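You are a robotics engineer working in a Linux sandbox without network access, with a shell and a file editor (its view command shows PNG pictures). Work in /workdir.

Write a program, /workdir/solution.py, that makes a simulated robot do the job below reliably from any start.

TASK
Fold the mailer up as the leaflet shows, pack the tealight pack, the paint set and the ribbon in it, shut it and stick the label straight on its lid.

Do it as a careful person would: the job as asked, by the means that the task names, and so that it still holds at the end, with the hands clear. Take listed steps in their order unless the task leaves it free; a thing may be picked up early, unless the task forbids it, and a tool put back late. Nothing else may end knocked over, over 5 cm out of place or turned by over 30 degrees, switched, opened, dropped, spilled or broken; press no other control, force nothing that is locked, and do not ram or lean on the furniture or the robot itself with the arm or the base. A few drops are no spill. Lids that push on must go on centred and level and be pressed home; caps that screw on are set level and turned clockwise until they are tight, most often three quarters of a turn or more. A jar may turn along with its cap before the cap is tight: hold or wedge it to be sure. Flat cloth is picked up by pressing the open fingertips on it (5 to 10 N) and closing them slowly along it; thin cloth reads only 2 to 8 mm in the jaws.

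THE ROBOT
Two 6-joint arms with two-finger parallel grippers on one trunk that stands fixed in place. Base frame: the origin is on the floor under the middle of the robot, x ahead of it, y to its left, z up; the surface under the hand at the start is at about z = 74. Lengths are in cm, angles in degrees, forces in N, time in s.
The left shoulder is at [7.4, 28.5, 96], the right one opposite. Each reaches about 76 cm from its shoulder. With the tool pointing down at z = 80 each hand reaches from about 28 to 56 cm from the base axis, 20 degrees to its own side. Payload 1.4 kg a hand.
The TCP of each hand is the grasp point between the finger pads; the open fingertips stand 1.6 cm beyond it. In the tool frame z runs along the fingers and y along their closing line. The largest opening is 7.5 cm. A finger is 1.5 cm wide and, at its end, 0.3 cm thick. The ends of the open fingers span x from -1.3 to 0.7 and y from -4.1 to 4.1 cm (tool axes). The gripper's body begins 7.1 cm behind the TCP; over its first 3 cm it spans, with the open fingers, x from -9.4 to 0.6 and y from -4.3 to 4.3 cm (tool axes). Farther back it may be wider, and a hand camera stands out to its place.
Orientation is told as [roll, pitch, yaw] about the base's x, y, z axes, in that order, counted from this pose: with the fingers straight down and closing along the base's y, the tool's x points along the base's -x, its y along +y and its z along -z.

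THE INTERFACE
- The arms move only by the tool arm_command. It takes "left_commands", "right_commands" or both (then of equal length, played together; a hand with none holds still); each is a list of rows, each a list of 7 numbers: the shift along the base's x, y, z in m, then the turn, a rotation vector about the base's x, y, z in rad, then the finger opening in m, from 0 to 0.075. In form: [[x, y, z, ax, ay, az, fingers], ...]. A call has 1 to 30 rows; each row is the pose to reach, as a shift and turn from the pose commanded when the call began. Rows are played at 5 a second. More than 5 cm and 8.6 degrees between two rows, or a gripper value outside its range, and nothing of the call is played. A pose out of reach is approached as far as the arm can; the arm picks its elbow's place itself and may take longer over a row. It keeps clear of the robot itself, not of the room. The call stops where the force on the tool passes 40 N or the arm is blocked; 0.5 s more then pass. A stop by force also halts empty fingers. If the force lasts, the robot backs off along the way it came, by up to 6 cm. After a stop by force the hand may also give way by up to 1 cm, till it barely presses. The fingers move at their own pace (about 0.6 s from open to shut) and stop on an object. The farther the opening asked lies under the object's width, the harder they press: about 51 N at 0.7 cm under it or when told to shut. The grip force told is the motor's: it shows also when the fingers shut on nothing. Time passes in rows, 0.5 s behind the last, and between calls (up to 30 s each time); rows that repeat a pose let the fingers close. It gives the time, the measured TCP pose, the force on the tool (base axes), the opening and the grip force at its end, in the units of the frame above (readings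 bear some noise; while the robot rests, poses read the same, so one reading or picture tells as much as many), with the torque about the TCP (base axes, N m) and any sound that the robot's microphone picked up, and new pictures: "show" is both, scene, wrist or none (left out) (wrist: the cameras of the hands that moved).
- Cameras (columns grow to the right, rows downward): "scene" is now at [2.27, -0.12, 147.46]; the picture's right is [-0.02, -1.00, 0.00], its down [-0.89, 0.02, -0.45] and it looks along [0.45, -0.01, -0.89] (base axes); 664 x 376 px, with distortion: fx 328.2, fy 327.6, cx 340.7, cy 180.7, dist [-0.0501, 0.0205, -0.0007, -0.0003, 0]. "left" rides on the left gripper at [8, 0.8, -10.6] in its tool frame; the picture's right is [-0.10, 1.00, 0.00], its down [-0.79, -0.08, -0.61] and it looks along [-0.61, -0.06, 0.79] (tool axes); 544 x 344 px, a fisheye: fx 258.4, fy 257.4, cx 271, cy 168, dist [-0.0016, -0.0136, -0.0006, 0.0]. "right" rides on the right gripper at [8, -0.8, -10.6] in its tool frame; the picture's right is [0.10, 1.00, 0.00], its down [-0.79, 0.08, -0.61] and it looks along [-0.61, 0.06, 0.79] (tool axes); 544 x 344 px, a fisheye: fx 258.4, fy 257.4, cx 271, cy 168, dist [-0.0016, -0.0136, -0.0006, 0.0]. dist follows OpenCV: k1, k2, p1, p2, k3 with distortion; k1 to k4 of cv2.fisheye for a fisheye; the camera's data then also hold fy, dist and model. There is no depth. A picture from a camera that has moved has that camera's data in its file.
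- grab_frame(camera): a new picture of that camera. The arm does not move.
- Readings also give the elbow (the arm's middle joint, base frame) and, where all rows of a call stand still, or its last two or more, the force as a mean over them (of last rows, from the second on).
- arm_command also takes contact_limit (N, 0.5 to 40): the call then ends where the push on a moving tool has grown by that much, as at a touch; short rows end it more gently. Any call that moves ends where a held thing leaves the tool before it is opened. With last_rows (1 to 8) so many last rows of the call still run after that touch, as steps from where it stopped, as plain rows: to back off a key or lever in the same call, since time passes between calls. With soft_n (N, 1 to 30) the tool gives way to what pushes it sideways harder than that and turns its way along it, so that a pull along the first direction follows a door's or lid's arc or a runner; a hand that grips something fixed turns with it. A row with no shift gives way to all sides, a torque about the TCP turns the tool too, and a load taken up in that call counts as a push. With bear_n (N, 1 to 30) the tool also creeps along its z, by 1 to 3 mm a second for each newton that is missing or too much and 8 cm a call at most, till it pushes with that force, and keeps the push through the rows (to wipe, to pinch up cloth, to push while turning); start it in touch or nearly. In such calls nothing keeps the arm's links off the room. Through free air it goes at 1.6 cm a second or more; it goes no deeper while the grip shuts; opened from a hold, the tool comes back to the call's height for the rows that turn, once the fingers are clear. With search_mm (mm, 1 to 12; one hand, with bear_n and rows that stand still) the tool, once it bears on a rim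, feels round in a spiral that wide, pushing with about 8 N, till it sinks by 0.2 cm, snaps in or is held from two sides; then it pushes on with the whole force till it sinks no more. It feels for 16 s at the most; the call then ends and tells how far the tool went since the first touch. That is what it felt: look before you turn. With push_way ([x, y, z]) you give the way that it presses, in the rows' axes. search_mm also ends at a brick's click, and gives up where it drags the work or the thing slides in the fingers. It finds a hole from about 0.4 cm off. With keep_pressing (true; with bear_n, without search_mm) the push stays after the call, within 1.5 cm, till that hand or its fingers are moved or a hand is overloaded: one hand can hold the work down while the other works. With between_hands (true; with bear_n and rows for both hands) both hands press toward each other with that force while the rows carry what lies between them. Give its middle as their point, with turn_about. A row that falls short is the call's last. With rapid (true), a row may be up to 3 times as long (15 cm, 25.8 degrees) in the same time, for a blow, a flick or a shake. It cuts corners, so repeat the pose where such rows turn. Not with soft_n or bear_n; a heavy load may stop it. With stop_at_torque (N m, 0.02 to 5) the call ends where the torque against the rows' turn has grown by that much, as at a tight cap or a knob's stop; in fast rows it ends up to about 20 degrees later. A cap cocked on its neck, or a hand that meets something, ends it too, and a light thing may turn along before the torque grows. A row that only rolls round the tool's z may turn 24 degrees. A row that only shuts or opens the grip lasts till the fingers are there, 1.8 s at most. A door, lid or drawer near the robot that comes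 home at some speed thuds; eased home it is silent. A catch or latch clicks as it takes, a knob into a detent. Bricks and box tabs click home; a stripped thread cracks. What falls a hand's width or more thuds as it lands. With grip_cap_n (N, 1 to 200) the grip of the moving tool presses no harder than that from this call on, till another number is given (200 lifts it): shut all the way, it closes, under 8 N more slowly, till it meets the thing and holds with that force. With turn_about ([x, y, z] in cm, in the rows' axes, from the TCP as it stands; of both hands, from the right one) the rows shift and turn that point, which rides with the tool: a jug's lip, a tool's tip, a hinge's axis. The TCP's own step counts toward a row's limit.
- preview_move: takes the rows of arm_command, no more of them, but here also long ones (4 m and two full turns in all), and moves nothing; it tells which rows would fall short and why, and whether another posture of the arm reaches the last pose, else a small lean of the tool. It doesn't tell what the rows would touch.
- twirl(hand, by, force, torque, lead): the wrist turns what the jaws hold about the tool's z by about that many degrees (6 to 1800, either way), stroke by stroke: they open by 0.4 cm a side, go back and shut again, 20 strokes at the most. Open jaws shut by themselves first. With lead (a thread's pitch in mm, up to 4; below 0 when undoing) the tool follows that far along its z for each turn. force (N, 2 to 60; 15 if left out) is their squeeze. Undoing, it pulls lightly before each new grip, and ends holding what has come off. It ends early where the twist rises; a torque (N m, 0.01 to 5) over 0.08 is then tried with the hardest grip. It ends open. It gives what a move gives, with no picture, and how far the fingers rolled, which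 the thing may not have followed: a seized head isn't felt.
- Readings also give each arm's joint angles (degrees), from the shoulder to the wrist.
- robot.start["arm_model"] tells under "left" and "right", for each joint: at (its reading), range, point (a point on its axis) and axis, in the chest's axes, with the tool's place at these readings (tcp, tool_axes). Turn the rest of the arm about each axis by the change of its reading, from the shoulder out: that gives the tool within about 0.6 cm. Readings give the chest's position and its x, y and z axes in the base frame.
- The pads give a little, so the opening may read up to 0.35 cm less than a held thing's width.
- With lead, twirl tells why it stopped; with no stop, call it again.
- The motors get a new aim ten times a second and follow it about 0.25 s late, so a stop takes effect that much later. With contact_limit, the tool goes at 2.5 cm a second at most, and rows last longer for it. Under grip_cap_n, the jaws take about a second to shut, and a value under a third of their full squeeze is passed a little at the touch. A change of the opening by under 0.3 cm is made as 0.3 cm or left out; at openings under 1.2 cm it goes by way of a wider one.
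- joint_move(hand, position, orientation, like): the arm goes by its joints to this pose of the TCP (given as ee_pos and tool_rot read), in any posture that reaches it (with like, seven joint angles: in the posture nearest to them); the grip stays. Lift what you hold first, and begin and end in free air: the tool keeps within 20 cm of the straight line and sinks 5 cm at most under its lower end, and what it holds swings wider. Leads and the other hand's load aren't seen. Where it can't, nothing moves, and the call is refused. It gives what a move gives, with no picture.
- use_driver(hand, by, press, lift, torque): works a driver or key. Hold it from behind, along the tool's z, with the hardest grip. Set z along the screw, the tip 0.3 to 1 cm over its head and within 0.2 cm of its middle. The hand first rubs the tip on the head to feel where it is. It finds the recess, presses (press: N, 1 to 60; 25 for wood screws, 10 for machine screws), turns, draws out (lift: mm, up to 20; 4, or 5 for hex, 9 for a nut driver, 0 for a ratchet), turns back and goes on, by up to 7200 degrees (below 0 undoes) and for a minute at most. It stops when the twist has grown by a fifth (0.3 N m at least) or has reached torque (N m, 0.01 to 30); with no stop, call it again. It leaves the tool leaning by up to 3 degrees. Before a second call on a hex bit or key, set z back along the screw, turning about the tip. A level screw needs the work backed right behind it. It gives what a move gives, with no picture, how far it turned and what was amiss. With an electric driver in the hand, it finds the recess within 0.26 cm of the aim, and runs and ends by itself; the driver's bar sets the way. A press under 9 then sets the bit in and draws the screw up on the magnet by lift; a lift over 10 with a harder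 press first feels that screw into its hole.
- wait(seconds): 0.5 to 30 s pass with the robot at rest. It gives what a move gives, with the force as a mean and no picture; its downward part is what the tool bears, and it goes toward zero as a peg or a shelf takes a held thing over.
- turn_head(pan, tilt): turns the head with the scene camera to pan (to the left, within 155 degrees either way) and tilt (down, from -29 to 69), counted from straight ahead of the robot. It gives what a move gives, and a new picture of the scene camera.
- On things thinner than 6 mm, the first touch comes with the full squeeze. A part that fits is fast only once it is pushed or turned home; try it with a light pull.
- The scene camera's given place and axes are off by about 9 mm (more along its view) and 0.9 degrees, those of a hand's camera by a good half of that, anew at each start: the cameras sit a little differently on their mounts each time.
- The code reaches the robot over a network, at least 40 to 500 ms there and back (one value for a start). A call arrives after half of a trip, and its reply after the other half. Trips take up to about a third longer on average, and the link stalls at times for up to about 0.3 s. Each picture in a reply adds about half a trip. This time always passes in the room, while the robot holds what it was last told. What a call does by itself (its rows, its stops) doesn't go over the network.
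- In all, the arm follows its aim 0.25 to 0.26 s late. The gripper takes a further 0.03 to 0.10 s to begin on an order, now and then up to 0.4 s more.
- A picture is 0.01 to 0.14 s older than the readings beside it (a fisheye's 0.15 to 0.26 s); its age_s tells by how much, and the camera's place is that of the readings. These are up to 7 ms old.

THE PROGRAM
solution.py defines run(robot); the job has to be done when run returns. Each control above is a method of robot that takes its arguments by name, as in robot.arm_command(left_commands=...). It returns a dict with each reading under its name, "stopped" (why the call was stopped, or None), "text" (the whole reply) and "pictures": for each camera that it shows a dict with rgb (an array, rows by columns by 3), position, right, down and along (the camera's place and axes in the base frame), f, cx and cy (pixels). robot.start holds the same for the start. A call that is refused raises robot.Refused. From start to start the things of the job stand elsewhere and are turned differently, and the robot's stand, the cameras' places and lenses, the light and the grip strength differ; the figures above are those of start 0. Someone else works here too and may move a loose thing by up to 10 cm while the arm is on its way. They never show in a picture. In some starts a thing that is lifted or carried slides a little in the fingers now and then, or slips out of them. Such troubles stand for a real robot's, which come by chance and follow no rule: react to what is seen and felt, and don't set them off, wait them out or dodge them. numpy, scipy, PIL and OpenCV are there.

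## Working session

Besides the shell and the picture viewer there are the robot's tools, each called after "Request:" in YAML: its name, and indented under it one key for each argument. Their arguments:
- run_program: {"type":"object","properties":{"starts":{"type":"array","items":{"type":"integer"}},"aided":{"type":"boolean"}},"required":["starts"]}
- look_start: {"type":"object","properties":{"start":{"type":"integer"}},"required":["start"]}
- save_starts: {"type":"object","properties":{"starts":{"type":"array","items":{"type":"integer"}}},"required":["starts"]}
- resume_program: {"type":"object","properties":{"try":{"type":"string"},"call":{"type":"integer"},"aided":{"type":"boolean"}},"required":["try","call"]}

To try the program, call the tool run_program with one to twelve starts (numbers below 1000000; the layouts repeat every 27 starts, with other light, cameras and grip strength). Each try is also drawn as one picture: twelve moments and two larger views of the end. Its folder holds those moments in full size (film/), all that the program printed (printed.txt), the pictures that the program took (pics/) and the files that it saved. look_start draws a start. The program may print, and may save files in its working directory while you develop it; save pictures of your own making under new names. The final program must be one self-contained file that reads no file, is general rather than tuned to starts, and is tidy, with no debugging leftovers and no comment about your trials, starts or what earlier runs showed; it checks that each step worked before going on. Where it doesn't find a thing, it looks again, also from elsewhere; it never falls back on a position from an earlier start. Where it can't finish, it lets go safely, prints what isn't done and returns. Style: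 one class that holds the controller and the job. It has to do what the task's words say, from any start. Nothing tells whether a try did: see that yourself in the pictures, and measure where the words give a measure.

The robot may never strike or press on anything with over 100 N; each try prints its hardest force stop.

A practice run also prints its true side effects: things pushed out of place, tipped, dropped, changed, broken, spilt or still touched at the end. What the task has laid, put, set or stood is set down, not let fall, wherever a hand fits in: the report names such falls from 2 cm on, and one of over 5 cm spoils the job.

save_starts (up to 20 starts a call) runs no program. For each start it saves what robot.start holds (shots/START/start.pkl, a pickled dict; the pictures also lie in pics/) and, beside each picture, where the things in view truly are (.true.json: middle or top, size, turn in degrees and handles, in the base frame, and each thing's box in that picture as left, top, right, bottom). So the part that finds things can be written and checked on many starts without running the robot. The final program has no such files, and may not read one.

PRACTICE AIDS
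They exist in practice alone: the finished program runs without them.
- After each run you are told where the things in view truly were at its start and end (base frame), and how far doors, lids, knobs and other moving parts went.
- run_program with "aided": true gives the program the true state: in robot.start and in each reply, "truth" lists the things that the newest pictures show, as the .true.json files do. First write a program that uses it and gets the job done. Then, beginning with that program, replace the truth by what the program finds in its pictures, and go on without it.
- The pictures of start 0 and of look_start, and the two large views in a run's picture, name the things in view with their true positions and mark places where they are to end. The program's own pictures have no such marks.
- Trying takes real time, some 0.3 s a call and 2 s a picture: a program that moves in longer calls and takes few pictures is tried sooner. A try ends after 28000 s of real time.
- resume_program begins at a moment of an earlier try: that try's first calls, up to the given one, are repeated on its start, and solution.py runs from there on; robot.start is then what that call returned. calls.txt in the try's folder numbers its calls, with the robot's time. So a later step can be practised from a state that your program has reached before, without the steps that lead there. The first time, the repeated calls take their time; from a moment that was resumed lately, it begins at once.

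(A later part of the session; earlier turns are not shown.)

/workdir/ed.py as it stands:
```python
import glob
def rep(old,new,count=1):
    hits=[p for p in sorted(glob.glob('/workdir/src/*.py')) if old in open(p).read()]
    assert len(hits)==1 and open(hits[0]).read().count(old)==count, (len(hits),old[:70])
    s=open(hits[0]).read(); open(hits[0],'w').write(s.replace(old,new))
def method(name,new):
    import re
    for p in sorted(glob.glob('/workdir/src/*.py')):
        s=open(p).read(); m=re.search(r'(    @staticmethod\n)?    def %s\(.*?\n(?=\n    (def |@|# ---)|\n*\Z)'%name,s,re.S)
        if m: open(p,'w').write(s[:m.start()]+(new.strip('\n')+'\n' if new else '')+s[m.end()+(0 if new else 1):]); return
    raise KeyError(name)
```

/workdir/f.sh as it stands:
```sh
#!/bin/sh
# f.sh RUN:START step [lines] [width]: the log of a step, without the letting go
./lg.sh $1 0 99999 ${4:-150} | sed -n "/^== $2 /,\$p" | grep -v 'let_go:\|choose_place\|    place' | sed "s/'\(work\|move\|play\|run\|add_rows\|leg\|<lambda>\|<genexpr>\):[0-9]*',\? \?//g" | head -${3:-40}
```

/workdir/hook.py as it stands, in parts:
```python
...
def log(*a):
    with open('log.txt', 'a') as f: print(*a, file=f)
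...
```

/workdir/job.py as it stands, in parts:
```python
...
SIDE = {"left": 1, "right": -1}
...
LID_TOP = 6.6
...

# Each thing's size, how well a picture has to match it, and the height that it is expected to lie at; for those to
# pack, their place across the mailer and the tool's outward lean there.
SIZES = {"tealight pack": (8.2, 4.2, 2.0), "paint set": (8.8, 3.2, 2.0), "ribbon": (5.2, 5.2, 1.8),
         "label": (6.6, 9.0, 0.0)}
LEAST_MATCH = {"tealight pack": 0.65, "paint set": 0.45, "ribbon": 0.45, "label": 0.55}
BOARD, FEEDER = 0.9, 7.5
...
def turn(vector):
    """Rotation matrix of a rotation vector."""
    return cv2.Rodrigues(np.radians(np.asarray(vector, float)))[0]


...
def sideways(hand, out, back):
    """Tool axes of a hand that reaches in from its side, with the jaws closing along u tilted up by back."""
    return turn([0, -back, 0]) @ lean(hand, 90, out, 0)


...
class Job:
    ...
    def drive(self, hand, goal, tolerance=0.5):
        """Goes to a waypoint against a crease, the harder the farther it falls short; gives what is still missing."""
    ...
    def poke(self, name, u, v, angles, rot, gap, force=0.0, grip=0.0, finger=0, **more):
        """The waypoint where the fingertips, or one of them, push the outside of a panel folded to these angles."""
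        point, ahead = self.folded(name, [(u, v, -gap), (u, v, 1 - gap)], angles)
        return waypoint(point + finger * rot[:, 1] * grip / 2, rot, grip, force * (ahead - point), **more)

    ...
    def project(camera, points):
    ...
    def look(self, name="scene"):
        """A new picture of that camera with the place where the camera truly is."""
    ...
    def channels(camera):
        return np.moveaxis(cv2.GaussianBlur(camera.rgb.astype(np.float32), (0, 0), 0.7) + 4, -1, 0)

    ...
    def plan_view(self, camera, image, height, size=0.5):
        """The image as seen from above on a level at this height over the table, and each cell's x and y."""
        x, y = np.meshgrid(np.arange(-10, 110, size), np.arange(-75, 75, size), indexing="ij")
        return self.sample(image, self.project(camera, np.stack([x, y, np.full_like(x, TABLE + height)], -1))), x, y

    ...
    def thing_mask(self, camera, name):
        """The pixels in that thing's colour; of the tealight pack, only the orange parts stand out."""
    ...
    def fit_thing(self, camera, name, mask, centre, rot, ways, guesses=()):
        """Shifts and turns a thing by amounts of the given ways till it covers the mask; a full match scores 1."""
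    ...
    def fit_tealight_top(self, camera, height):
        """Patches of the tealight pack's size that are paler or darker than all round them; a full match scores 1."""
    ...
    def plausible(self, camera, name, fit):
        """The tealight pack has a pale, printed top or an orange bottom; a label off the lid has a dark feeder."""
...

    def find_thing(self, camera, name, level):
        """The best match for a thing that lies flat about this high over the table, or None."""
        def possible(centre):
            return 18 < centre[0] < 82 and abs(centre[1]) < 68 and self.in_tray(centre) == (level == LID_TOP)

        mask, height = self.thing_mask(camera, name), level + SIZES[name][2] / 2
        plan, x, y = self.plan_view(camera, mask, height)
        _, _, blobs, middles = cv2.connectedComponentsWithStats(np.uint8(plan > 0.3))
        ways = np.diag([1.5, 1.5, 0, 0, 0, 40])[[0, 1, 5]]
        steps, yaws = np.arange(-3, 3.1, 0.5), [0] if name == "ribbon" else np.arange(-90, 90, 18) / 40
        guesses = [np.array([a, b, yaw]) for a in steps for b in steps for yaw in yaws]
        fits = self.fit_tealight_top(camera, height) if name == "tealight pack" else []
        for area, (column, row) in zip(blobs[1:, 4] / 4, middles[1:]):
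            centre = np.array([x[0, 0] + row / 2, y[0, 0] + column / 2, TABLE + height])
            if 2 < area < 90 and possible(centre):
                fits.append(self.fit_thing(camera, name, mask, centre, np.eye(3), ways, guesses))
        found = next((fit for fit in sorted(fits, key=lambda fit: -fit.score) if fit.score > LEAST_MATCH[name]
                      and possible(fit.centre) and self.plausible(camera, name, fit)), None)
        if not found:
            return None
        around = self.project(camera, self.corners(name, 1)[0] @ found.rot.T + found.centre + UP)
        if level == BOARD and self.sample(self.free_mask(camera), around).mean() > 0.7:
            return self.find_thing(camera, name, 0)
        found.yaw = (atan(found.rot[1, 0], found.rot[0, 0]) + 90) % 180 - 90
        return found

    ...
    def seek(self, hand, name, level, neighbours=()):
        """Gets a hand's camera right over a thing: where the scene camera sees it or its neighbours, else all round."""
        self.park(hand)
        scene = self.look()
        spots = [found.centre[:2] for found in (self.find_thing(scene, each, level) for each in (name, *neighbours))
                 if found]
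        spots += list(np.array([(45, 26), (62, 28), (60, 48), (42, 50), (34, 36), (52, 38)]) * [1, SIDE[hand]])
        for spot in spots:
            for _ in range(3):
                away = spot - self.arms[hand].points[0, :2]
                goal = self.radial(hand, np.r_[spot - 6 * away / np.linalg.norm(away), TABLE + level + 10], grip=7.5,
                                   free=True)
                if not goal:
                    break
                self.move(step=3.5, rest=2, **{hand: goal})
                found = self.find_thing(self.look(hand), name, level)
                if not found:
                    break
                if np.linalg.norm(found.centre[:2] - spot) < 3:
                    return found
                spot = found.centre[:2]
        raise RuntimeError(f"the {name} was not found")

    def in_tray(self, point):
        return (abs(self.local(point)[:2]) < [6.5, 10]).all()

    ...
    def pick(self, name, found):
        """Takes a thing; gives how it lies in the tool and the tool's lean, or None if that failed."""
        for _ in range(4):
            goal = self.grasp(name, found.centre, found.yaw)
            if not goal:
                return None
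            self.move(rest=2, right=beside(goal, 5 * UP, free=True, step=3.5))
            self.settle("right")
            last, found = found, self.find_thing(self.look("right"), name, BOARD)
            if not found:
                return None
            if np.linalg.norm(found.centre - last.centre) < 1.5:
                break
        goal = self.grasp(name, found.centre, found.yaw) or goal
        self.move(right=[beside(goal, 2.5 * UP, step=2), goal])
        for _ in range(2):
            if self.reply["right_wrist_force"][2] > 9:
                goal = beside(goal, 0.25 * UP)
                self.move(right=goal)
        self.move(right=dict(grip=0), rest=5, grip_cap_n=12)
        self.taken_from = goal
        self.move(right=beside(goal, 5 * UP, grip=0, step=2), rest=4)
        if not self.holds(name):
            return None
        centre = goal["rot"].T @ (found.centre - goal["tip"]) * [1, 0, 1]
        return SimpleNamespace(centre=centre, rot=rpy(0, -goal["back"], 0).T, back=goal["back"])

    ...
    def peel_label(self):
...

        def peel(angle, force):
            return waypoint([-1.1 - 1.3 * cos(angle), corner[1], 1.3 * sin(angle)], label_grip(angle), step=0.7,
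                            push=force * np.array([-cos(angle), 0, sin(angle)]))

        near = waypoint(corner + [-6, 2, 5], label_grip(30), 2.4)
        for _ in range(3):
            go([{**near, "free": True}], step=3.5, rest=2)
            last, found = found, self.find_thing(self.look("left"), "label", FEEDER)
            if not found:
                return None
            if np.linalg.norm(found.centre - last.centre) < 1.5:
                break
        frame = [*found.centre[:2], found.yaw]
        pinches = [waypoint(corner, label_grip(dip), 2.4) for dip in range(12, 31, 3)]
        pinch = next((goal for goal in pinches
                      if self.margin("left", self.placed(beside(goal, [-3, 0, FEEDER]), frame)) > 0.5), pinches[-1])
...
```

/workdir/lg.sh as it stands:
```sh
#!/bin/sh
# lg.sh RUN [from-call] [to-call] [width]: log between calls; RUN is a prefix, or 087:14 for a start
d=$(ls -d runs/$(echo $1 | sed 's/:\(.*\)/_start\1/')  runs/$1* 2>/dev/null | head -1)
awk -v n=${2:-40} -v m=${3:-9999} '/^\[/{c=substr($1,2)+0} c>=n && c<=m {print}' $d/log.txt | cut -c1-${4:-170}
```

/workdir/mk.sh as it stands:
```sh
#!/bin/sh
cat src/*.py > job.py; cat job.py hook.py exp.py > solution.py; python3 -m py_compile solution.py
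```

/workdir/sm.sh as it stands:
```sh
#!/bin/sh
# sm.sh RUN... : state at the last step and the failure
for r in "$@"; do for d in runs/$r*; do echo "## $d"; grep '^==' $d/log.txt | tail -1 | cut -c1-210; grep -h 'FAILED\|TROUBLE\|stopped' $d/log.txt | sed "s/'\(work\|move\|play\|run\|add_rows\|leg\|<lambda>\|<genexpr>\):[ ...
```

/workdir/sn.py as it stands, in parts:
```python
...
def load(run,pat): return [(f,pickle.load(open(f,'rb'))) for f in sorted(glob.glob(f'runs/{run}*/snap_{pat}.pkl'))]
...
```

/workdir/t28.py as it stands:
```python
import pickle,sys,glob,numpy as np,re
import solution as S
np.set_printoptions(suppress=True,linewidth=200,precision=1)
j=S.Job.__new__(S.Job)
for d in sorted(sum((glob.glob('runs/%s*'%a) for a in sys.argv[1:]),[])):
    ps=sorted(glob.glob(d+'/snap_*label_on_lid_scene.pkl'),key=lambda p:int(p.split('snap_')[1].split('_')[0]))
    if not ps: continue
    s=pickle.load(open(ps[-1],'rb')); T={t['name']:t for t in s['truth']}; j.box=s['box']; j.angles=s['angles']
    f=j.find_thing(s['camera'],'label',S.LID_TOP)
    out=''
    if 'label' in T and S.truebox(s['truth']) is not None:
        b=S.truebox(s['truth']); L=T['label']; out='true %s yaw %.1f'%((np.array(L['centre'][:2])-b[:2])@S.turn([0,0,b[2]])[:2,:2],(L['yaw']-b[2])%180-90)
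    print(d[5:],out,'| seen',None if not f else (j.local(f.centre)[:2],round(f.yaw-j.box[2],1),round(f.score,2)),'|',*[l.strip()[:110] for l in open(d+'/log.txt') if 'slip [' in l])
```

```bash
cd /workdir && python3 - <<'E'
from job import *
np.set_printoptions(suppress=True,precision=1,linewidth=160)
j=Job.__new__(Job)
for hand,lid in (('left',-14),('right',0)):
  side=SIDE[hand]; wing=hand+'_wing'
  def push(angle, lid, grip, force=0, radius=3.8):
    rot = turn([0, 0, side * np.interp(angle, [45, 150], [15, 0])]) @ sideways(hand, 62 - 4 * side, 5)
    return j.poke(wing, 17.3, side * (8.62 + radius), {"back": 90, "lid": lid, wing: angle}, rot, np.interp(angle, [0, 90, 150, 180], [0.9, 0.6, 0.4, 0.15]), force, grip, side)
  for angle, give, grip in ((25, 12, 3), (50, 14, 5), (75, 8, 6.5), (100, 3, 6.3), (125, 3, 4.8)):
    g=push(angle,lid+give,grip,3+angle/125); print(hand,angle,g['tip'],g['tip']-side*g['rot'][:,1]*grip/2,g['push'],g['rot'][:,2],g['rot'][:,0])
E
for s in 146 147 148 150 152 155 156 157 158 160 143; do echo $s $(./f.sh 126:$s lw 22 165 | grep "fold_wing:151[34]" | head -6 | tail -4| sed 's/.*fold_wing:[0-9]* //; s/|.*L\[/[/; s/g[0-9.]*\/[0-9]*//'); done; echo;  for s in 146 147 148 150 152 156 157 158 160 143; do echo $s $(./f.sh 126:$s rw 22 165 | grep "fold_wing:151[34]" | head -6 | tail -4| sed 's/.*fold_wing:[0-9]* //; s/|.*R\[/[/; s/g[0-9.]*\/[0-9]*//'); done
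```

```text
left 25 [ 6.4 12.8 12. ] [ 4.9 12.4 11.9] [-2.9 -1.4  0.1] [ 0.3 -0.8 -0.5] [-0.1  0.5 -0.8]
left 50 [ 5.6 12.2 12. ] [ 3.2 11.6 11.8] [-2.2 -2.6  0. ] [ 0.3 -0.8 -0.5] [-0.1  0.5 -0.8]
left 75 [ 5.9 10.8 12.4] [ 2.7 10.2 12.2] [-0.9 -3.5  0.1] [ 0.2 -0.8 -0.5] [-0.   0.5 -0.8]
left 100 [ 6.   8.9 12.7] [ 2.9  8.5 12.5] [ 0.6 -3.7 -0.1] [ 0.2 -0.8 -0.5] [ 0.   0.5 -0.8]
left 125 [ 5.7  7.  12.6] [ 3.3  6.8 12.4] [ 2.3 -3.3 -0.4] [ 0.1 -0.8 -0.5] [ 0.   0.5 -0.8]
right 25 [  5.1 -12.8  11.7] [  3.7 -12.4  11.5] [-2.8  1.4 -0.6] [ 0.3  0.9 -0.4] [-0.  -0.4 -0.9]
right 50 [  4.4 -12.2  11.3] [  2.  -11.6  11.1] [-2.1  2.6 -0.5] [ 0.3  0.9 -0.4] [-0.  -0.4 -0.9]
right 75 [  4.6 -10.8  11.6] [  1.4 -10.2  11.3] [-0.9  3.5 -0.1] [ 0.2  0.9 -0.4] [ 0.  -0.4 -0.9]
right 100 [ 4.6 -8.9 11.9] [ 1.5 -8.5 11.6] [0.7 3.7 0. ] [ 0.1  0.9 -0.4] [ 0.  -0.4 -0.9]
right 125 [ 4.3 -7.  11.8] [ 2.  -6.8 11.6] [2.3 3.3 0.1] [ 0.1  0.9 -0.4] [ 0.1 -0.4 -0.9]
146 lw=62 [5.9,10.9,12.4]F[-2,3,-1] lw=43 L=4 [7.5,9.4,13.7]F[-1,5,0] lw=49 [8.0,8.0,13.6]F[0,5,0] lw=34 T=-1 [6.3,6.7,12.7]F[0,2,0]
147 lw=58 [6.2,11.0,12.8]F[0,2,-2] lw=43 L=4 [7.5,9.5,13.6]F[2,5,0] lw=45 L=2 [8.3,8.3,13.6]F[-1,6,0] lw=32 L=5 [6.4,7.1,12.6]F[0,2,1]
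148 lw=62 [6.0,10.8,12.7]F[1,3,-2] lw=103 L=-6 [6.2,8.6,13.1]F[-2,2,-1] lw=129 L=-10 T=-1 [6.4,6.7,13.2]F[-2,2,1] lw=172 L=6 T=1 [5.1,6.4,12.6]F[-2,4,4]
150 lw=65 [6.0,10.8,12.6]F[0,2,-1] lw=103 L=-6 [6.4,8.6,13.3]F[-1,2,1] lw=129 L=-11 T=-1 [6.7,6.8,13.3]F[-1,1,1] lw=172 L=5 T=1 [5.3,6.5,12.7]F[-2,4,4]
152 lw=62 [6.0,10.9,12.4]F[0,3,-1] lw=80 L=1 [7.2,9.5,13.3]F[0,5,-1] lw=48 [8.3,8.5,13.3]F[-1,6,0] lw=52 L=-1 [6.7,7.6,12.8]F[-1,4,3]
155 lw=62 [5.9,10.5,12.8]F[0,2,0] lw=34 L=4 [7.7,9.1,13.8]F[0,4,0] lw=46 [8.2,7.9,13.6]F[-2,6,1] lw=32 L=6 [6.2,6.7,12.3]F[0,2,1]
156 lw=66 B=91 [5.9,10.4,12.8]F[0,3,0] lw=44 L=5 [7.4,9.2,13.6]F[-1,4,0] lw=49 [8.1,7.8,13.7]F[0,6,0] lw=34 [6.2,6.5,12.7]F[0,2,0]
157 lw=64 [5.8,10.8,12.4]F[0,3,-2] lw=104 L=-7 [6.1,8.4,13.2]F[-1,2,1] lw=130 L=-11 T=-1 [6.5,6.7,13.1]F[-2,2,0] lw=172 L=5 T=1 [5.1,6.4,12.8]F[-2,5,5]
158 lw=63 B=91 [5.9,10.6,12.4]F[1,3,0] lw=46 L=4 [7.6,9.3,13.3]F[-1,5,-1] L=2 [8.3,8.1,13.3]F[0,6,1] lw=32 L=6 [6.2,6.8,12.3]F[0,2,1]
160 lw=57 [6.1,10.6,12.8]F[0,3,-1] lw=34 L=6 [7.5,9.2,13.5]F[1,4,1] lw=28 T=-1 [7.9,7.3,13.7]F[0,4,0] [6.0,6.8,12.2]F[0,3,1]
143 lw=71 [6.0,10.4,12.8]F[0,2,0] lw=106 L=-8 [6.1,8.1,13.3]F[-1,2,0] lw=127 L=-11 T=-1 [6.8,6.5,13.4]F[-2,2,0] lw=172 L=6 T=1 [5.4,6.3,13.3]F[-3,6,6]

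146 rw=78 [4.2,-10.5,11.4]F[-1,-2,0] rw=105 [4.6,-8.4,12.0]F[-2,-2,0] rw=130 L=-3 [5.0,-6.6,12.3]F[-1,-1,0] rw=172 L=5 [4.8,-6.3,12.1]F[-1,-4,2]
147 rw=81 [3.8,-10.4,11.6]F[-1,-2,0] rw=104 [4.3,-8.4,12.0]F[0,-2,0] rw=126 L=-3 [4.7,-6.6,12.4]F[-1,-2,0] rw=172 L=5 [4.8,-6.4,12.1]F[-1,-2,2]
148 rw=64 [5.2,-10.8,11.9]F[1,-2,0] rw=102 [5.2,-8.6,12.2]F[-1,-2,0] rw=130 L=-5 [5.4,-6.5,12.6]F[-2,-1,0] rw=172 L=6 T=78 [5.0,-6.3,12.5]F[-2,-4,4]
150 rw=73 [4.7,-10.4,11.9]F[-1,-2,0] rw=100 [5.5,-8.7,12.4]F[-2,-2,0] rw=128 L=-5 T=80 [5.6,-6.7,12.6]F[-1,-1,1] rw=172 L=5 [5.1,-6.5,12.4]F[-2,-5,4]
152 rw=69 [4.6,-10.7,11.8]F[0,-2,1] rw=101 [5.0,-8.7,12.2]F[-2,-2,0] rw=127 L=-5 [5.2,-6.8,12.5]F[-1,-1,1] rw=172 L=5 [4.9,-6.6,12.3]F[-3,-5,3]
156 rw=80 [4.4,-10.6,12.1]F[0,-2,0] rw=108 L=-1 [4.8,-8.4,12.5]F[-2,-2,-1] rw=134 L=-3 [5.3,-6.6,12.9]F[-1,-2,2] rw=172 L=6 T=56 [5.1,-6.5,12.8]F[-3,-4,4]
157 rw=75 [4.7,-10.5,11.9]F[-1,-2,0] rw=106 [4.8,-8.3,12.3]F[-2,-2,0] rw=132 L=-4 [5.4,-6.5,12.5]F[-3,-1,0] rw=172 L=6 [4.8,-6.3,12.4]F[-3,-3,2]
158 rw=69 [4.6,-10.9,11.5]F[0,-3,0] rw=105 L=-1 [4.5,-8.8,11.9]F[-2,-1,-1] rw=128 L=-4 [4.9,-7.0,12.2]F[-2,-1,0] rw=172 L=4 [4.8,-6.6,11.8]F[-2,-3,2]
160 rw=75 [4.7,-10.5,11.9]F[0,-4,1] rw=107 L=-1 [4.7,-8.3,12.4]F[-2,-2,0] rw=132 L=-4 [5.2,-6.4,12.8]F[-2,-1,0] rw=172 L=3 T=70 [5.2,-6.2,12.4]F[-1,-2,1]
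143 rw=74 [4.5,-10.5,11.8]F[0,-2,0] rw=102 [4.9,-8.5,12.2]F[-2,-1,0] rw=126 L=-4 [5.2,-6.7,12.5]F[-2,-1,1] rw=172 L=4 [4.9,-6.4,11.6]F[-1,-2,1]
```

```bash
cd /workdir && PYTHONPATH=. python3 - <<'E'
from ed import *
rep("""        for angle, give, grip in ((25, 12, 3), (50, 14, 5), (75, 8, 6.5), (100, 3, 6.3), (125, 3, 4.8)):
            self.drive(hand, push(angle, lid + give, grip, 3 + angle / 125))
""","""        for angle, give, grip in ((25, 12, 3), (50, 14, 5), (70, 11, 6.3), (85, 7, 6.5), (100, 3, 6.3), (125, 2, 4.8)):
            square = push(angle - 10, lid, grip, 3 + angle / 125)["push"]
            self.drive(hand, {**push(angle, lid / 2 + give, grip), "push": square})
""")
E
ls runs/126_start153/snap_*seek* | head -14 | xargs -n1 basename | tr '\n' ' '; cat t17.py | head -30; cat > t31.py <<'E'
import pickle,sys,glob,numpy as np,cv2
from job import *
j=Job.__new__(Job); ims=[]
for p in sorted(glob.glob('runs/126_start153/snap_*seek*'))[:4]:
    s=pickle.load(open(p,'rb')); cam=s['camera']; j.box=s['box']; j.angles=s['angles']
    c=np.array([52.2,-23,75.9]); px=j.project(cam,c).astype(int); r=35 if 'scene' in p else 90
    fits=sorted(j.fit_tealight_top(cam,1.9),key=lambda f:-f.score)[:2]
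    print(p[-28:],[(f.centre.round(1).tolist(),round(f.score,2),bool(j.plausible(cam,'tealight pack',f))) for f in fits],j.find_thing(cam,'tealight pack',BOARD))
    im=np.pad(cam.rgb,((200,200),(200,200),(0,0)))[px[1]+200-r:px[1]+200+r,px[0]+200-r:px[0]+200+r,::-1]
    if im.size: ims.append(cv2.resize(im,(360,360),interpolation=cv2.INTER_CUBIC))
cv2.imwrite('view/a.png',np.hstack(ims))
E
python3 t31.py
```

```text
snap_419_seek_scene.pkl snap_422_seek_right.pkl snap_425_seek_right.pkl snap_428_seek_right.pkl snap_431_seek_right.pkl snap_434_seek_right.pkl snap_437_seek_right.pkl snap_440_seek_right.pkl snap_443_seek_right.pkl snap_446_seek_right.pkl snap_449_seek_right.pkl snap_452_seek_right.pkl snap_455_seek_right.pkl snap_458_seek_right.pkl import pickle,numpy as np,job,glob,sys
from job import *
class R: pass
r=R(); r.start=pickle.load(open('shots/0/start.pkl','rb')); j=Job(r)
np.set_printoptions(suppress=True,precision=1)
name=sys.argv[1]; ims=[]
for f in sum([sorted(glob.glob(g)) for g in sys.argv[2:]],[]):
    s=pickle.load(open(f,'rb')); j.box=s['box']; c=s['camera']; F=j.find_thing(c,name,BOARD); im=c.rgb[...,::-1].copy()
    t=[t for t in s['truth'] if t['name']==name]
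    print(f,F and (F.centre,round(F.yaw),round(F.score,2)),t and (np.array(t[0]['centre'])-np.r_[s['gauge'][:2],0],t[0]['yaw']))
    m=j.thing_mask(c,name); cv2.drawContours(im,cv2.findContours(m,cv2.RETR_LIST,1)[0],-1,(255,0,0),1)
    if F:
        for ring in j.corners(name): cv2.polylines(im,[np.int32(j.project(c,ring@F.rot.T+F.centre))],True,(0,255,0))
    ims.append(cv2.resize(im,(544,344)))
cv2.imwrite('view/a.png',np.hstack(ims[:4]))
t153/snap_419_seek_scene.pkl [([89.4, -16.4, 75.9], np.float64(0.72), False), ([74.6, -5.3, 75.9], np.float64(0.72), False)] namespace(centre=array([57.89823608, 62.1229248 , 75.9       ]), rot=array([[ 0.99705448, -0.07669662,  0.        ],
       [ 0.07669662,  0.99705448,  0.        ],
       [ 0.        ,  0.        ,  1.        ]]), score=np.float64(0.7040916727116031), yaw=np.float64(4.398712158203125))
t153/snap_422_seek_right.pkl [([107.7, -71.2, 75.9], np.float64(0.64), False), ([100.8, -70.7, 75.9], np.float64(0.64), False)] namespace(centre=array([ 52.6535411 , -23.10663738,  75.9       ]), rot=array([[ 0.96562262,  0.25994799,  0.        ],
       [-0.25994799,  0.96562262,  0.        ],
       [ 0.        ,  0.        ,  1.        ]]), score=np.float64(0.71457680571357), yaw=np.float64(-15.066975978750122))
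t153/snap_425_seek_right.pkl [([52.7, -23.0, 75.9], np.float64(0.61), True), ([52.8, -22.9, 75.9], np.float64(0.59), True)] None
t153/snap_428_seek_right.pkl [([52.8, -23.1, 75.9], np.float64(0.83), True), ([52.8, -23.1, 75.9], np.float64(0.83), True)] namespace(centre=array([ 52.82363281, -23.07028198,  75.9       ]), rot=array([[ 0.95399372,  0.29982658,  0.        ],
       [-0.29982658,  0.95399372,  0.        ],
       [ 0.        ,  0.        ,  1.        ]]), score=np.float64(0.8318546998389827), yaw=np.float64(-17.447187423706055))
```

View /workdir/view/a.png

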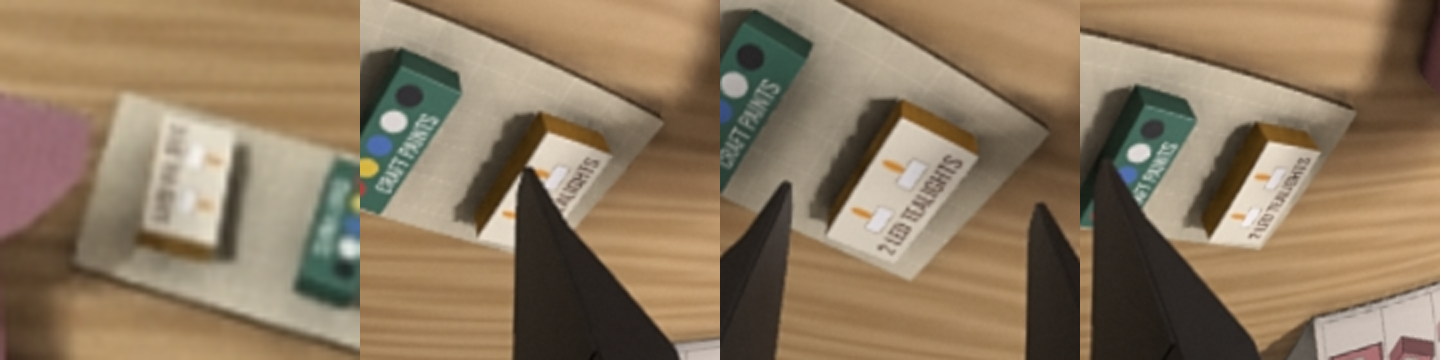

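```bash
cd /workdir && cat t22.py; nproc; cat > t32.py <<'E'
import pickle,sys,glob,numpy as np,cv2
from job import *
j=Job.__new__(Job)
s=pickle.load(open('runs/126_start153/snap_425_seek_right.pkl','rb')); cam=s['camera']; j.box=s['box']
m=j.thing_mask(cam,'tealight pack'); f=j.fit_thing(cam,'tealight pack',m,np.array([52.7,-23,75.9]),turn([0,0,-17]),np.diag([1.5,1.5,0,0,0,40])[[0,1,5]]); print(f.score,f.centre)
red,green,blue=j.channels(cam); plan,x,y=j.plan_view(cam,np.log(blue**3/red**2),2.9,0.2); r,c=int((52.7+10)*5),int((75-23)*5)
ims=[]
for k in (3,5):
    p=cv2.GaussianBlur(cv2.morphologyEx(plan,cv2.MORPH_CLOSE,np.ones((k,k))),(0,0),1)[r-40:r+40,c-40:c+40]; ims.append(cv2.resize(np.uint8(np.clip((p-3)*150,0,255)),(320,320)))
px=j.project(cam,f.centre).astype(int); ims.append(cv2.resize(m[px[1]-80:px[1]+80,px[0]-80:px[0]+80]*255,(320,320)))
cv2.imwrite('view/a.png',np.hstack(ims))
E
python3 t32.py
```

```text
import pickle,numpy as np,job,glob,sys,re,time
from job import *
from multiprocessing import Pool
class R: pass
r=R(); r.start=pickle.load(open('shots/0/start.pkl','rb')); j=Job(r)
def one(f):
    s=pickle.load(open(f,'rb')); c=s['camera']; j.box=s['box']; out=[]
    for name in PLACES:
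        t=[t for t in s['truth'] if t['name']==name]
        if not t: continue
        ce=np.array(t[0]['centre'])-np.r_[s['gauge'][:2],0]; p=j.project(c,ce)
        F=j.find_thing(c,name,BOARD); vis=25<p[1]<(350 if 'scene' in f else 200) and 60<p[0]<c.rgb.shape[1]-60 and not j.in_tray(ce) and np.linalg.norm(c.position-ce)<(200 if 'scene' in f else 30)
        if F is None: out.append((name,'miss' if vis else 'away',f,p.round(),t[0]['tilt']))
        else:
            e=np.linalg.norm((F.centre-ce)[:2]); ey=(F.yaw-t[0]['yaw']+90)%180-90 if name!='ribbon' else 0
            out.append((name,'ok' if e<1.3 and abs(ey)<6 else 'off' if e<3 else 'false',f,(F.centre-ce).round(1),round(ey),round(F.score,2),t[0]['tilt']))
    return out
fs=sorted(sum([glob.glob(f'runs/{p}*/snap_*_{k}_{c}.pkl') for p in sys.argv[1:] for k in ('seek','pick') for c in ('right','scene')],[]))
import collections
O=sum(Pool(8).map(one,fs),[]); print(collections.Counter((o[0][:3],o[1]) for o in O)); seen=collections.Counter()
for o in O:
    k=(o[0],o[1],o[2].split('/')[1],o[2][-9:]); seen[k]+=1
    if o[1] not in ('ok','away') and seen[k]<2: print(o[0][:3],o[1],o[2][5:-4],*o[3:])
2
0.6275513170159925 [ 52.51715475 -23.19972031  75.9       ]
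```

View /workdir/view/a.png

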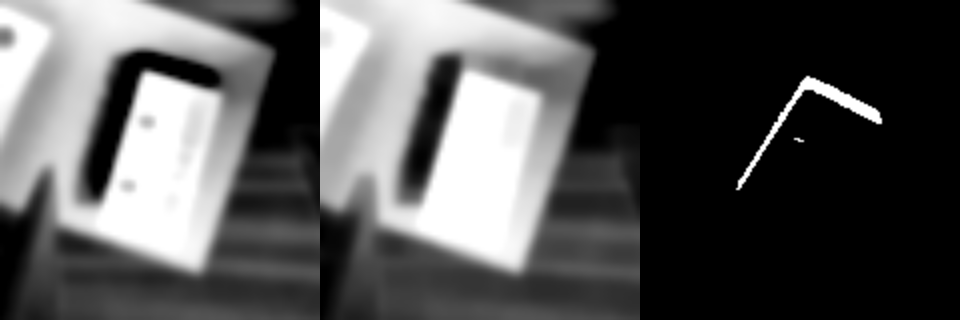

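```bash
cd /workdir && PYTHONPATH=. python3 - <<'E'
from ed import *
rep('''    def find_thing(self, camera, name, level):
        """The best match for a thing that lies flat about this high over the table, or None."""
        def possible(centre):
            return 18 < centre[0] < 82 and abs(centre[1]) < 68 and self.in_tray(centre) == (level == LID_TOP)
''','''    def find_thing(self, camera, name, level, near=None):
        """The best match for a thing that lies flat about this high, or None; near a given spot, a poorer one does."""
        def possible(centre):
            return (18 < centre[0] < 82 and -68 < centre[1] < (68 if name == "label" else 25)
                    and self.in_tray(centre) == (level == LID_TOP))

        def good(fit):
            expected = near is not None and np.linalg.norm(fit.centre[:2] - near[:2]) < 3
            return fit.score > LEAST_MATCH[name][int(expected)]
''')
rep('''if fit.score > LEAST_MATCH[name]
                      and possible(fit.centre) and self.plausible(camera, name, fit)), None)''','''
                      if good(fit) and possible(fit.centre) and self.plausible(camera, name, fit)), None)''')
rep("key=lambda fit: -fit.score) \n","key=lambda fit: -fit.score)\n")
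rep("return self.find_thing(camera, name, 0)","return self.find_thing(camera, name, 0, near)")
rep('''LEAST_MATCH = {"tealight pack": 0.65, "paint set": 0.45, "ribbon": 0.45, "label": 0.55}''',
    '''LEAST_MATCH = {"tealight pack": (0.65, 0.48), "paint set": (0.45, 0.4), "ribbon": (0.45, 0.4), "label": (0.55, 0.5)}''')
rep('''# Each thing's size, how well a picture has to match it, and the height that it is expected to lie at; for those to
# pack, their place across the mailer and the tool's outward lean there.''','''# Each thing's size, how well a picture has to match it (anywhere, and where it is expected), and the height that it
# lies at; for those to pack, their place across the mailer and the tool's outward lean there.''')
rep("found = self.find_thing(self.look(hand), name, level)","found = self.find_thing(self.look(hand), name, level, spot)")
rep('self.find_thing(self.look("right"), name, BOARD)','self.find_thing(self.look("right"), name, BOARD, found.centre)')
rep('self.find_thing(self.look("left"), "label", FEEDER)','self.find_thing(self.look("left"), "label", FEEDER, found.centre)')
E
cat > exp.py <<'E'
RESUME=[('126_start155','lw'),('126_start160','lw'),('126_start153','tea'),('126_start143','lw')]
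UNTIL='tuck'
E
./mk.sh; python3 -c "import solution"; awk 'length>120' job.py; grep -h "^== lw\|^== tea" runs/126_start1{55,60,53,43}/log.txt | cut -c1-30; python3 t28.py 126 | sed 's/np.float64//g;s/array//g;s/\[(.*//'; ./f.sh 126:156 shut 16 150 | grep -v "fit 2"; ./f.sh 126:147 lside 30 130 | grep "press_tabs\|roll_side" | head -14
```

```text
== tea call 357 t=444 cpu=12 [
== lw call 539 t=612 cpu=18 [3
== tea call 411 t=672 cpu=14 [
== lw call 587 t=911 cpu=20 [3
== tea call 377 t=432 cpu=12 [
== tea call 395 t=430 cpu=11 [
== lw call 575 t=580 cpu=17 [3
126_start143 true [-0.7  0.5] yaw 0.4 | seen (([-1.1,  0.3]), (0.5), (0.95)) | slip [ 1.    0.02 -1.37] 
126_start146 true [-0.3 -0.2] yaw -0.6 | seen (([-0.7, -0.3]), (-0.9), (0.95)) | slip [0.31 0.03 2.94] 
126_start147  | seen (([-0.4, -0.1]), (-0.9), (0.94)) | slip [ 0.51 -0.12 -1.57] 
126_start148  | seen (([-0.2, -0.1]), (-0.3), (0.95)) | slip [ 0.18 -0.39  2.43] 
126_start150  | seen (([-0.4, -0.2]), (2.0), (0.95)) | slip [ 0.8   0.14 -1.06] 
126_start152  | seen (([-0.1, -0. ]), (-1.6), (0.93)) | slip [-0.49 -0.24 -0.02] 
126_start156 true [ 0.1 -0.1] yaw 0.3 | seen (([-0.4, -0.3]), (-0.9), (0.95)) | slip [0.85 0.72 0.82] 
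126_start157 true [0.1 0.2] yaw 0.0 | seen (([-0.3,  0.3]), (0.1), (0.95)) | slip [-0.21  0.12 -1.96] 
126_start158 true [-0.2  0.3] yaw 0.9 | seen (([-0.6,  0.3]), (1.0), (0.95)) | slip [ 0.01  0.19 -1.41] 
126_start160 true [0.  0.1] yaw -1.0 | seen (([-0.4,  0. ]), (-0.9), (0.93)) | slip [ 0.05 -0.19 -1.34] 
== shut call 945 t=907 cpu=31 [40.71 -3.2   1.23] lfe=90 li=88 lt=91 lo=90 F=90 lbe=90 ri=91 B=89 lw=93 rfe=90 L=6 ro=90 rbe=90 rt=88 rw=92 T=56
[947] lid_angle:639   | d[-0.3,-0.1,1] L[-2.2,28.3,16.7]F[1,1,-1]g0.0/40
    lid_angle -5
[951] shut_lid:1594  T=61 L=0 | d[-0.3,-0.1,1] L[5.4,13.1,20.3]F[-2,0,0]g6.5/0
[954] shut_lid:1595  T=76 L=-6 | d[-0.1,-0.8,0] tilt7 L[5.8,-0.3,18.4]F[0,2,7]g3.4/4
[956] shut_lid:1598  T=91 | d[-0.3,-1.1,1] tilt6 L[4.5,-0.6,17.4]F[2,3,11]g3.4/7
[958] shut_lid:1598   | d[-0.3,-1.1,1] tilt6 L[4.5,-0.6,17.3]F[0,3,10]g3.4/6
[962] shut_lid:1598  T=76 L=-4 | d[-0.2,-1.2,0] tilt7 L[5.7,-1.4,18.4]F[0,0,0]g3.3/0 stopped in row 2 (left hand): the arm was blocked (hand on someth
TROUBLE ['shut_lid:1598', 'drive:423', ] RuntimeError('a move was cut short: stopped in row 4 (left ha
    relocated [40.67 -3.15  0.99] {}
[982] lid_angle:639   | d[-0.2,-1.1,0] L[-3.0,28.2,16.7]F[0,0,0]g0.0/41
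    lid_angle -5
[986] shut_lid:1594   | d[-0.4,-0.2,0] L[5.2,13.3,20.3]F[-2,1,0]g6.5/0
[294] roll_side:1274  li=42 lt=98 lo=89 lfe=90 lbe=92 | d[-0.1,0.2,-0] L[0.2,8.6,3.5]F[-1,1,3]g3.8/1
[296] press_tabs:1284  li=50 | d[0.0,0.2,-0] L[2.9,8.6,3.2]F[0,-1,2]g3.3/1
[298] press_tabs:1285  li=75 lbe=90 lt=88 | d[0.0,0.2,-0] L[2.9,9.1,3.1]F[-2,3,5]g1.9/48
[300] press_tabs:1284  li=62 lt=86 | d[0.0,0.2,-0] L[3.1,9.0,3.9]F[0,-2,-1]g3.5/1
[302] press_tabs:1285  lt=88 li=76 | d[0.0,0.1,-0] L[3.1,9.2,4.0]F[0,2,1]g1.7/50
[304] press_tabs:1284  li=64 | d[0.0,0.1,-0] L[3.5,8.9,3.4]F[0,0,2]g3.4/1
[306] press_tabs:1285  li=78 lt=86 | d[0.0,0.1,-0] L[3.5,9.1,3.4]F[-2,4,6]g1.8/50
[308] press_tabs:1284  li=64 lt=84 | d[0.0,0.1,-0] L[3.5,8.9,3.9]F[0,-1,0]g3.4/0
[310] press_tabs:1285  li=79 | d[0.0,0.1,-0] L[3.4,9.1,4.0]F[-1,2,1]g1.7/50
[312] press_tabs:1299  lt=55 li=44 lo=51 | d[0.0,0.1,-0] L[-0.9,15.0,9.1]F[0,-1,0]g6.1/0
TROUBLE ['fold_side:1306', 'press_tabs:1301'] RuntimeError("the left wall's tabs didn't click home")
[342] roll_side:1272   | d[-0.1,0.2,-0] L[-5.1,16.9,7.4]F[1,0,0]g7.5/0
[345] roll_side:1274  li=68 lo=88 lt=84 | d[0.0,0.2,-0] L[-0.3,9.0,2.9]F[-2,0,1]g3.8/0
[347] press_tabs:1284  lt=82 | d[0.0,0.2,-0] L[2.9,8.9,3.1]F[-1,0,1]g3.5/0
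```

Request:
resume_program:
  try: "126_start155"
  call: 539
  aided: true

```text
start 155: the program ran to its end; ended at 648 s after 38 calls; force stops 0; side effects: none; picture: runs/127_start155/film.png
truly, at the start (base frame, cm): mailer middle [42.3, -8.4, 74.1], turned -112.0 degrees; tealight pack middle [59.2, -42.9, 75.9], turned 106.0 degrees; mailer inside top [42.7, -8.6, 74.3], turned -112.0 degrees; paint set middle [50.4, -45.0, 75.9], turned 99.0 degrees; ribbon middle [41.7, -47.1, 75.8], turned 103.0 degrees; label middle [49.5, 31.0, 81.5], turned -90.0 degrees; mailer front wall middle [34.2, -5.1, 74.1], turned to 0.0 degrees (shut 90.0, open 0.0); mailer left front ear middle [38.9, 6.0, 74.1], turned to -0.0 degrees (shut 90.0, open 0.0); mailer right front ear middle [29.7, -16.2, 74.1], turned to -0.0 degrees (shut 90.0, open 0.0); mailer left outer wall middle [47.3, 3.6, 74.1], turned to -0.0 degrees (shut 90.0, open 0.0); mailer left wall top middle [48.6, 6.8, 74.1], turned to 0.0 degrees (shut 90.0, open 0.0); mailer right outer wall middle [37.3, -20.4, 74.1], turned to -0.0 degrees (shut 90.0, open 0.0); mailer left inner wall middle [49.9, 10.0, 74.1], turned to 0.0 degrees (shut 90.0, open 0.0); mailer right wall top middle [36.0, -23.7, 74.1], turned to 0.0 degrees (shut 90.0, open 0.0); mailer back wall middle [50.5, -11.8, 74.1], turned to -0.0 degrees (shut 90.0, open 0.0); mailer left back ear middle [54.9, -0.7, 74.1], turned to 0.0 degrees (shut 90.0, open 0.0)
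truly, at the end (base frame, cm): mailer middle [38.9, -4.6, 74.1], turned -91.0 degrees; tealight pack middle [39.4, 0.8, 75.3], turned -179.0 degrees; mailer inside top [39.3, -4.6, 74.3], turned -91.0 degrees; paint set middle [38.8, -10.4, 75.3], turned 179.0 degrees; ribbon middle [38.5, -5.2, 75.2], turned 131.0 degrees; label middle [49.5, 31.0, 81.5], turned -90.0 degrees; mailer right lid wing middle [44.8, -15.7, 86.0], turned to -2.5 degrees (shut 90.0, open 0.0); mailer right wall top middle [38.8, -14.1, 80.4], turned to 91.0 degrees (shut 90.0, open 0.0); mailer left lid wing middle [42.6, 3.9, 86.1], turned to 93.6 degrees (shut 90.0, open 0.0); mailer left wall top middle [39.0, 4.9, 80.5], turned to 89.8 degrees (shut 90.0, open 0.0); mailer right outer wall middle [38.8, -14.4, 77.3], turned to 89.6 degrees (shut 90.0, open 0.0); mailer right front ear middle [35.7, -14.1, 77.2], turned to 89.5 degrees (shut 90.0, open 0.0); mailer right inner wall middle [38.8, -13.7, 77.3], turned to 88.4 degrees (shut 90.0, open 0.0); mailer left outer wall middle [39.0, 5.3, 77.3], turned to 89.6 degrees (shut 90.0, open 0.0); mailer left front ear middle [35.9, 4.9, 77.2], turned to 89.5 degrees (shut 90.0, open 0.0); mailer right back ear middle [42.0, -14.1, 77.2], turned to 89.5 degrees (shut 90.0, open 0.0)
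truly, parts that move: mailer front wall turns from 90 (shut) to 0 (open) degrees: 0 at the start, 0 to 116.5 on the way, 89.8 at the end; mailer left front ear turns from 90 (shut) to 0 (open) degrees: -0 at the start, -0.5 to 170.8 on the way, 89.5 at the end; mailer right front ear turns from 90 (shut) to 0 (open) degrees: -0 at the start, -0 to 171 on the way, 89.5 at the end; mailer left outer wall turns from 90 (shut) to 0 (open) degrees: -0 at the start, -0 to 90.4 on the way, 89.6 at the end; mailer left wall top turns from 90 (shut) to 0 (open) degrees: 0 at the start, 0 to 98.8 on the way, 89.8 at the end; mailer right outer wall turns from 90 (shut) to 0 (open) degrees: -0 at the start, -0 to 90.4 on the way, 89.6 at the end; mailer left inner wall turns from 90 (shut) to 0 (open) degrees: 0 at the start, 0 to 111.5 on the way, 89.5 at the end; mailer right wall top turns from 90 (shut) to 0 (open) degrees: 0 at the start, 0 to 97.9 on the way, 91 at the end
```

Request:
resume_program:
  try: "126_start153"
  call: 377
  aided: true

```text
start 153: the program ran to its end; ended at 653 s after 273 calls; force stops 0; side effects: none; picture: runs/128_start153/film.png
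truly, at the start (base frame, cm): mailer middle [32.9, 9.2, 74.1], turned -99.0 degrees; tealight pack middle [52.2, -23.0, 75.9], turned 163.0 degrees; mailer inside top [33.3, 9.1, 74.3], turned -99.0 degrees; paint set middle [49.1, -31.4, 75.9], turned 156.0 degrees; ribbon middle [46.1, -39.9, 75.8], turned 160.0 degrees; label middle [44.5, 46.0, 81.5], turned -90.0 degrees; mailer front wall middle [24.3, 10.6, 74.1], turned to -0.0 degrees (shut 90.0, open 0.0); mailer back wall middle [41.6, 7.7, 74.1], turned to -0.0 degrees (shut 90.0, open 0.0); mailer left outer wall middle [35.1, 22.0, 74.1], turned to -0.0 degrees (shut 90.0, open 0.0); mailer left front ear middle [26.4, 22.5, 74.1], turned to -0.0 degrees (shut 90.0, open 0.0); mailer right outer wall middle [30.8, -3.6, 74.1], turned to -0.0 degrees (shut 90.0, open 0.0); mailer right front ear middle [22.4, -1.2, 74.1], turned to -0.0 degrees (shut 90.0, open 0.0); mailer left back ear middle [43.5, 19.6, 74.1], turned to 0.0 degrees (shut 90.0, open 0.0); mailer left wall top middle [35.6, 25.5, 74.1], turned to 0.0 degrees (shut 90.0, open 0.0); mailer right back ear middle [39.5, -4.1, 74.1], turned to 0.0 degrees (shut 90.0, open 0.0); mailer right wall top middle [30.2, -7.1, 74.1], turned to 0.0 degrees (shut 90.0, open 0.0)
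truly, at the end (base frame, cm): mailer middle [39.9, -0.8, 74.1], turned -90.0 degrees; tealight pack middle [39.8, 4.6, 75.3], turned -179.0 degrees; mailer inside top [40.3, -0.8, 74.3], turned -90.0 degrees; paint set middle [39.7, -6.6, 75.3], turned 179.0 degrees; ribbon middle [39.5, -1.2, 75.2], turned 175.0 degrees; label middle [44.5, 46.0, 81.5], turned -90.0 degrees; mailer right lid wing middle [45.7, -11.9, 86.0], turned to -2.4 degrees (shut 90.0, open 0.0); project board middle [49.1, -31.4, 74.4], turned 160.0 degrees; mailer left lid wing middle [43.4, 7.7, 86.1], turned to 92.7 degrees (shut 90.0, open 0.0); mailer right wall top middle [39.8, -10.4, 80.5], turned to 88.5 degrees (shut 90.0, open 0.0); mailer left wall top middle [40.0, 8.7, 80.5], turned to 89.9 degrees (shut 90.0, open 0.0); mailer right outer wall middle [39.8, -10.7, 77.3], turned to 89.6 degrees (shut 90.0, open 0.0); mailer right front ear middle [36.7, -10.3, 77.2], turned to 89.5 degrees (shut 90.0, open 0.0); mailer left outer wall middle [40.0, 9.0, 77.3], turned to 89.6 degrees (shut 90.0, open 0.0); mailer right inner wall middle [39.8, -10.0, 77.4], turned to 90.8 degrees (shut 90.0, open 0.0); mailer left front ear middle [36.8, 8.7, 77.2], turned to 89.5 degrees (shut 90.0, open 0.0)
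truly, parts that move: mailer front wall turns from 90 (shut) to 0 (open) degrees: -0 at the start, -0 to 119.2 on the way, 90.1 at the end; mailer back wall turns from 90 (shut) to 0 (open) degrees: -0 at the start, -0.2 to 161.8 on the way, 90.4 at the end; mailer left outer wall turns from 90 (shut) to 0 (open) degrees: -0 at the start, -0 to 90.4 on the way, 89.6 at the end; mailer left front ear turns from 90 (shut) to 0 (open) degrees: -0 at the start, -0.6 to 170 on the way, 89.5 at the end; mailer right outer wall turns from 90 (shut) to 0 (open) degrees: -0 at the start, -0 to 90.4 on the way, 89.6 at the end; mailer right front ear turns from 90 (shut) to 0 (open) degrees: -0 at the start, -0 to 169.8 on the way, 89.5 at the end; mailer left back ear turns from 90 (shut) to 0 (open) degrees: 0 at the start, -38.6 to 171.7 on the way, 89.5 at the end; mailer left wall top turns from 90 (shut) to 0 (open) degrees: 0 at the start, 0 to 97.8 on the way, 89.9 at the end
```

```bash
cd /workdir; ./sm.sh 127 128; for r in 127 128; do ./f.sh $r lw 24 130 | grep "fold_wing\|is_bent" | sed -n 5,17p; done; grep filling runs/128*/log.txt | tail -1 | cut -c1-200
```

```text
## runs/127_start155
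== tuck call 577 t=647 cpu=2 [39.   -5.08 -1.3 ] ri=88 rt=91 ro=90 rbe=90 rfe=90 B=90 F=90 lfe=90 lt=90 lo=90 li=90 lbe=90 lw=94 L=5
## runs/128_start153
== tuck call 650 t=652 cpu=10 [39.82 -0.87 -0.3 ] li=90 lt=90 lfe=90 lo=90 lbe=90 ri=91 F=90 lw=93 B=90 L=5 rfe=90 ro=90 rbe=90 rt=88
[555] fold_wing:1516  lw=2 | d[-0.1,-0.3,-0] L[11.2,11.2,11.2]F[-2,1,0]g2.0/0
[557] fold_wing:1519  F=91 lw=24 | d[-0.2,-0.3,0] L[5.2,12.3,11.7]F[2,0,0]g3.0/0
[559] fold_wing:1519  lw=42 | d[-0.2,-0.3,0] L[4.8,12.0,11.8]F[3,2,0]g4.9/0
[561] fold_wing:1519  lw=73 | d[-0.2,-0.3,0] L[4.4,10.5,12.2]F[0,2,1]g6.3/0
[563] fold_wing:1519  lw=91 L=-4 | d[-0.2,-0.3,0] L[4.5,9.2,12.7]F[0,2,0]g6.3/0
[565] fold_wing:1519  lw=105 L=-6 | d[-0.2,-0.3,0] L[4.9,8.0,12.9]F[-2,2,0]g6.3/0
[567] fold_wing:1519  lw=122 L=-9 T=-1 | d[-0.1,-0.4,-0] L[5.6,6.5,13.1]F[-1,3,0]g4.8/0
[569] fold_wing:1520  lw=172 L=5 | d[-0.0,-0.5,-1] L[5.0,6.4,12.7]F[-2,4,4]g0.5/50
[571] fold_wing:1522  lw=94 | d[-0.0,-0.5,-0] L[6.4,15.1,11.9]F[0,0,-2]g6.0/0
[573] fold_wing:1523   | d[-0.0,-0.5,-0] R[-7.2,-2.1,9.5]F[0,0,0]g5.0/0
[575] fold_wing:1524   | d[-0.0,-0.5,-0] L[-3.5,28.1,16.9]F[1,0,0]g0.0/39 R[-2.6,-28.1,17.1]F[0,0,-1]g0.0/38
    is_bent left_wing True
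[628] fold_wing:1516  lw=2 | d[0.1,-0.2,-1] L[11.3,11.2,10.9]F[-1,1,1]g2.0/0
[630] fold_wing:1519  F=91 lw=22 | d[0.1,-0.2,-1] L[5.4,12.3,12.1]F[3,1,0]g3.0/0
[632] fold_wing:1519  lw=41 | d[-0.0,-0.2,-0] L[5.1,11.9,12.1]F[2,1,1]g5.0/0
[634] fold_wing:1519  lw=68 | d[-0.0,-0.2,-0] L[4.9,10.7,12.3]F[0,2,0]g6.3/0
[636] fold_wing:1519  lw=89 | d[-0.0,-0.2,-0] L[4.7,9.3,12.7]F[-2,1,0]g6.6/0
[638] fold_wing:1519  lw=104 L=-6 | d[-0.0,-0.2,-0] L[5.1,8.0,13.1]F[-1,1,1]g6.3/0
[640] fold_wing:1519  lw=121 L=-8 T=-1 | d[0.1,-0.3,-1] L[5.6,6.6,13.0]F[-3,3,0]g4.8/1
[642] fold_wing:1520  lw=172 L=5 | d[0.2,-0.3,-1] L[5.1,6.4,12.7]F[-1,3,3]g0.5/54
[644] fold_wing:1522  lw=93 | d[0.2,-0.3,-1] L[6.2,14.9,12.1]F[0,-1,-1]g6.0/0
[646] fold_wing:1523   | d[0.2,-0.3,-1] R[-7.2,-1.9,9.7]F[0,0,0]g5.0/0
[648] fold_wing:1524   | d[0.2,-0.3,-1] L[-2.9,27.9,17.0]F[0,0,0]g0.0/42 R[-2.9,-28.2,17.3]F[1,0,0]g0.0/42
    is_bent left_wing True
    filling 79.07699 [('tealight pack', [-0.1, 5.3, 1.3], -179.0, 0), ('paint set', [-0.1, -5.9, 1.3], 179.0, 0), ('ribbon', [-0.4, -0.5, 1.2], 175.0, 0)]
```

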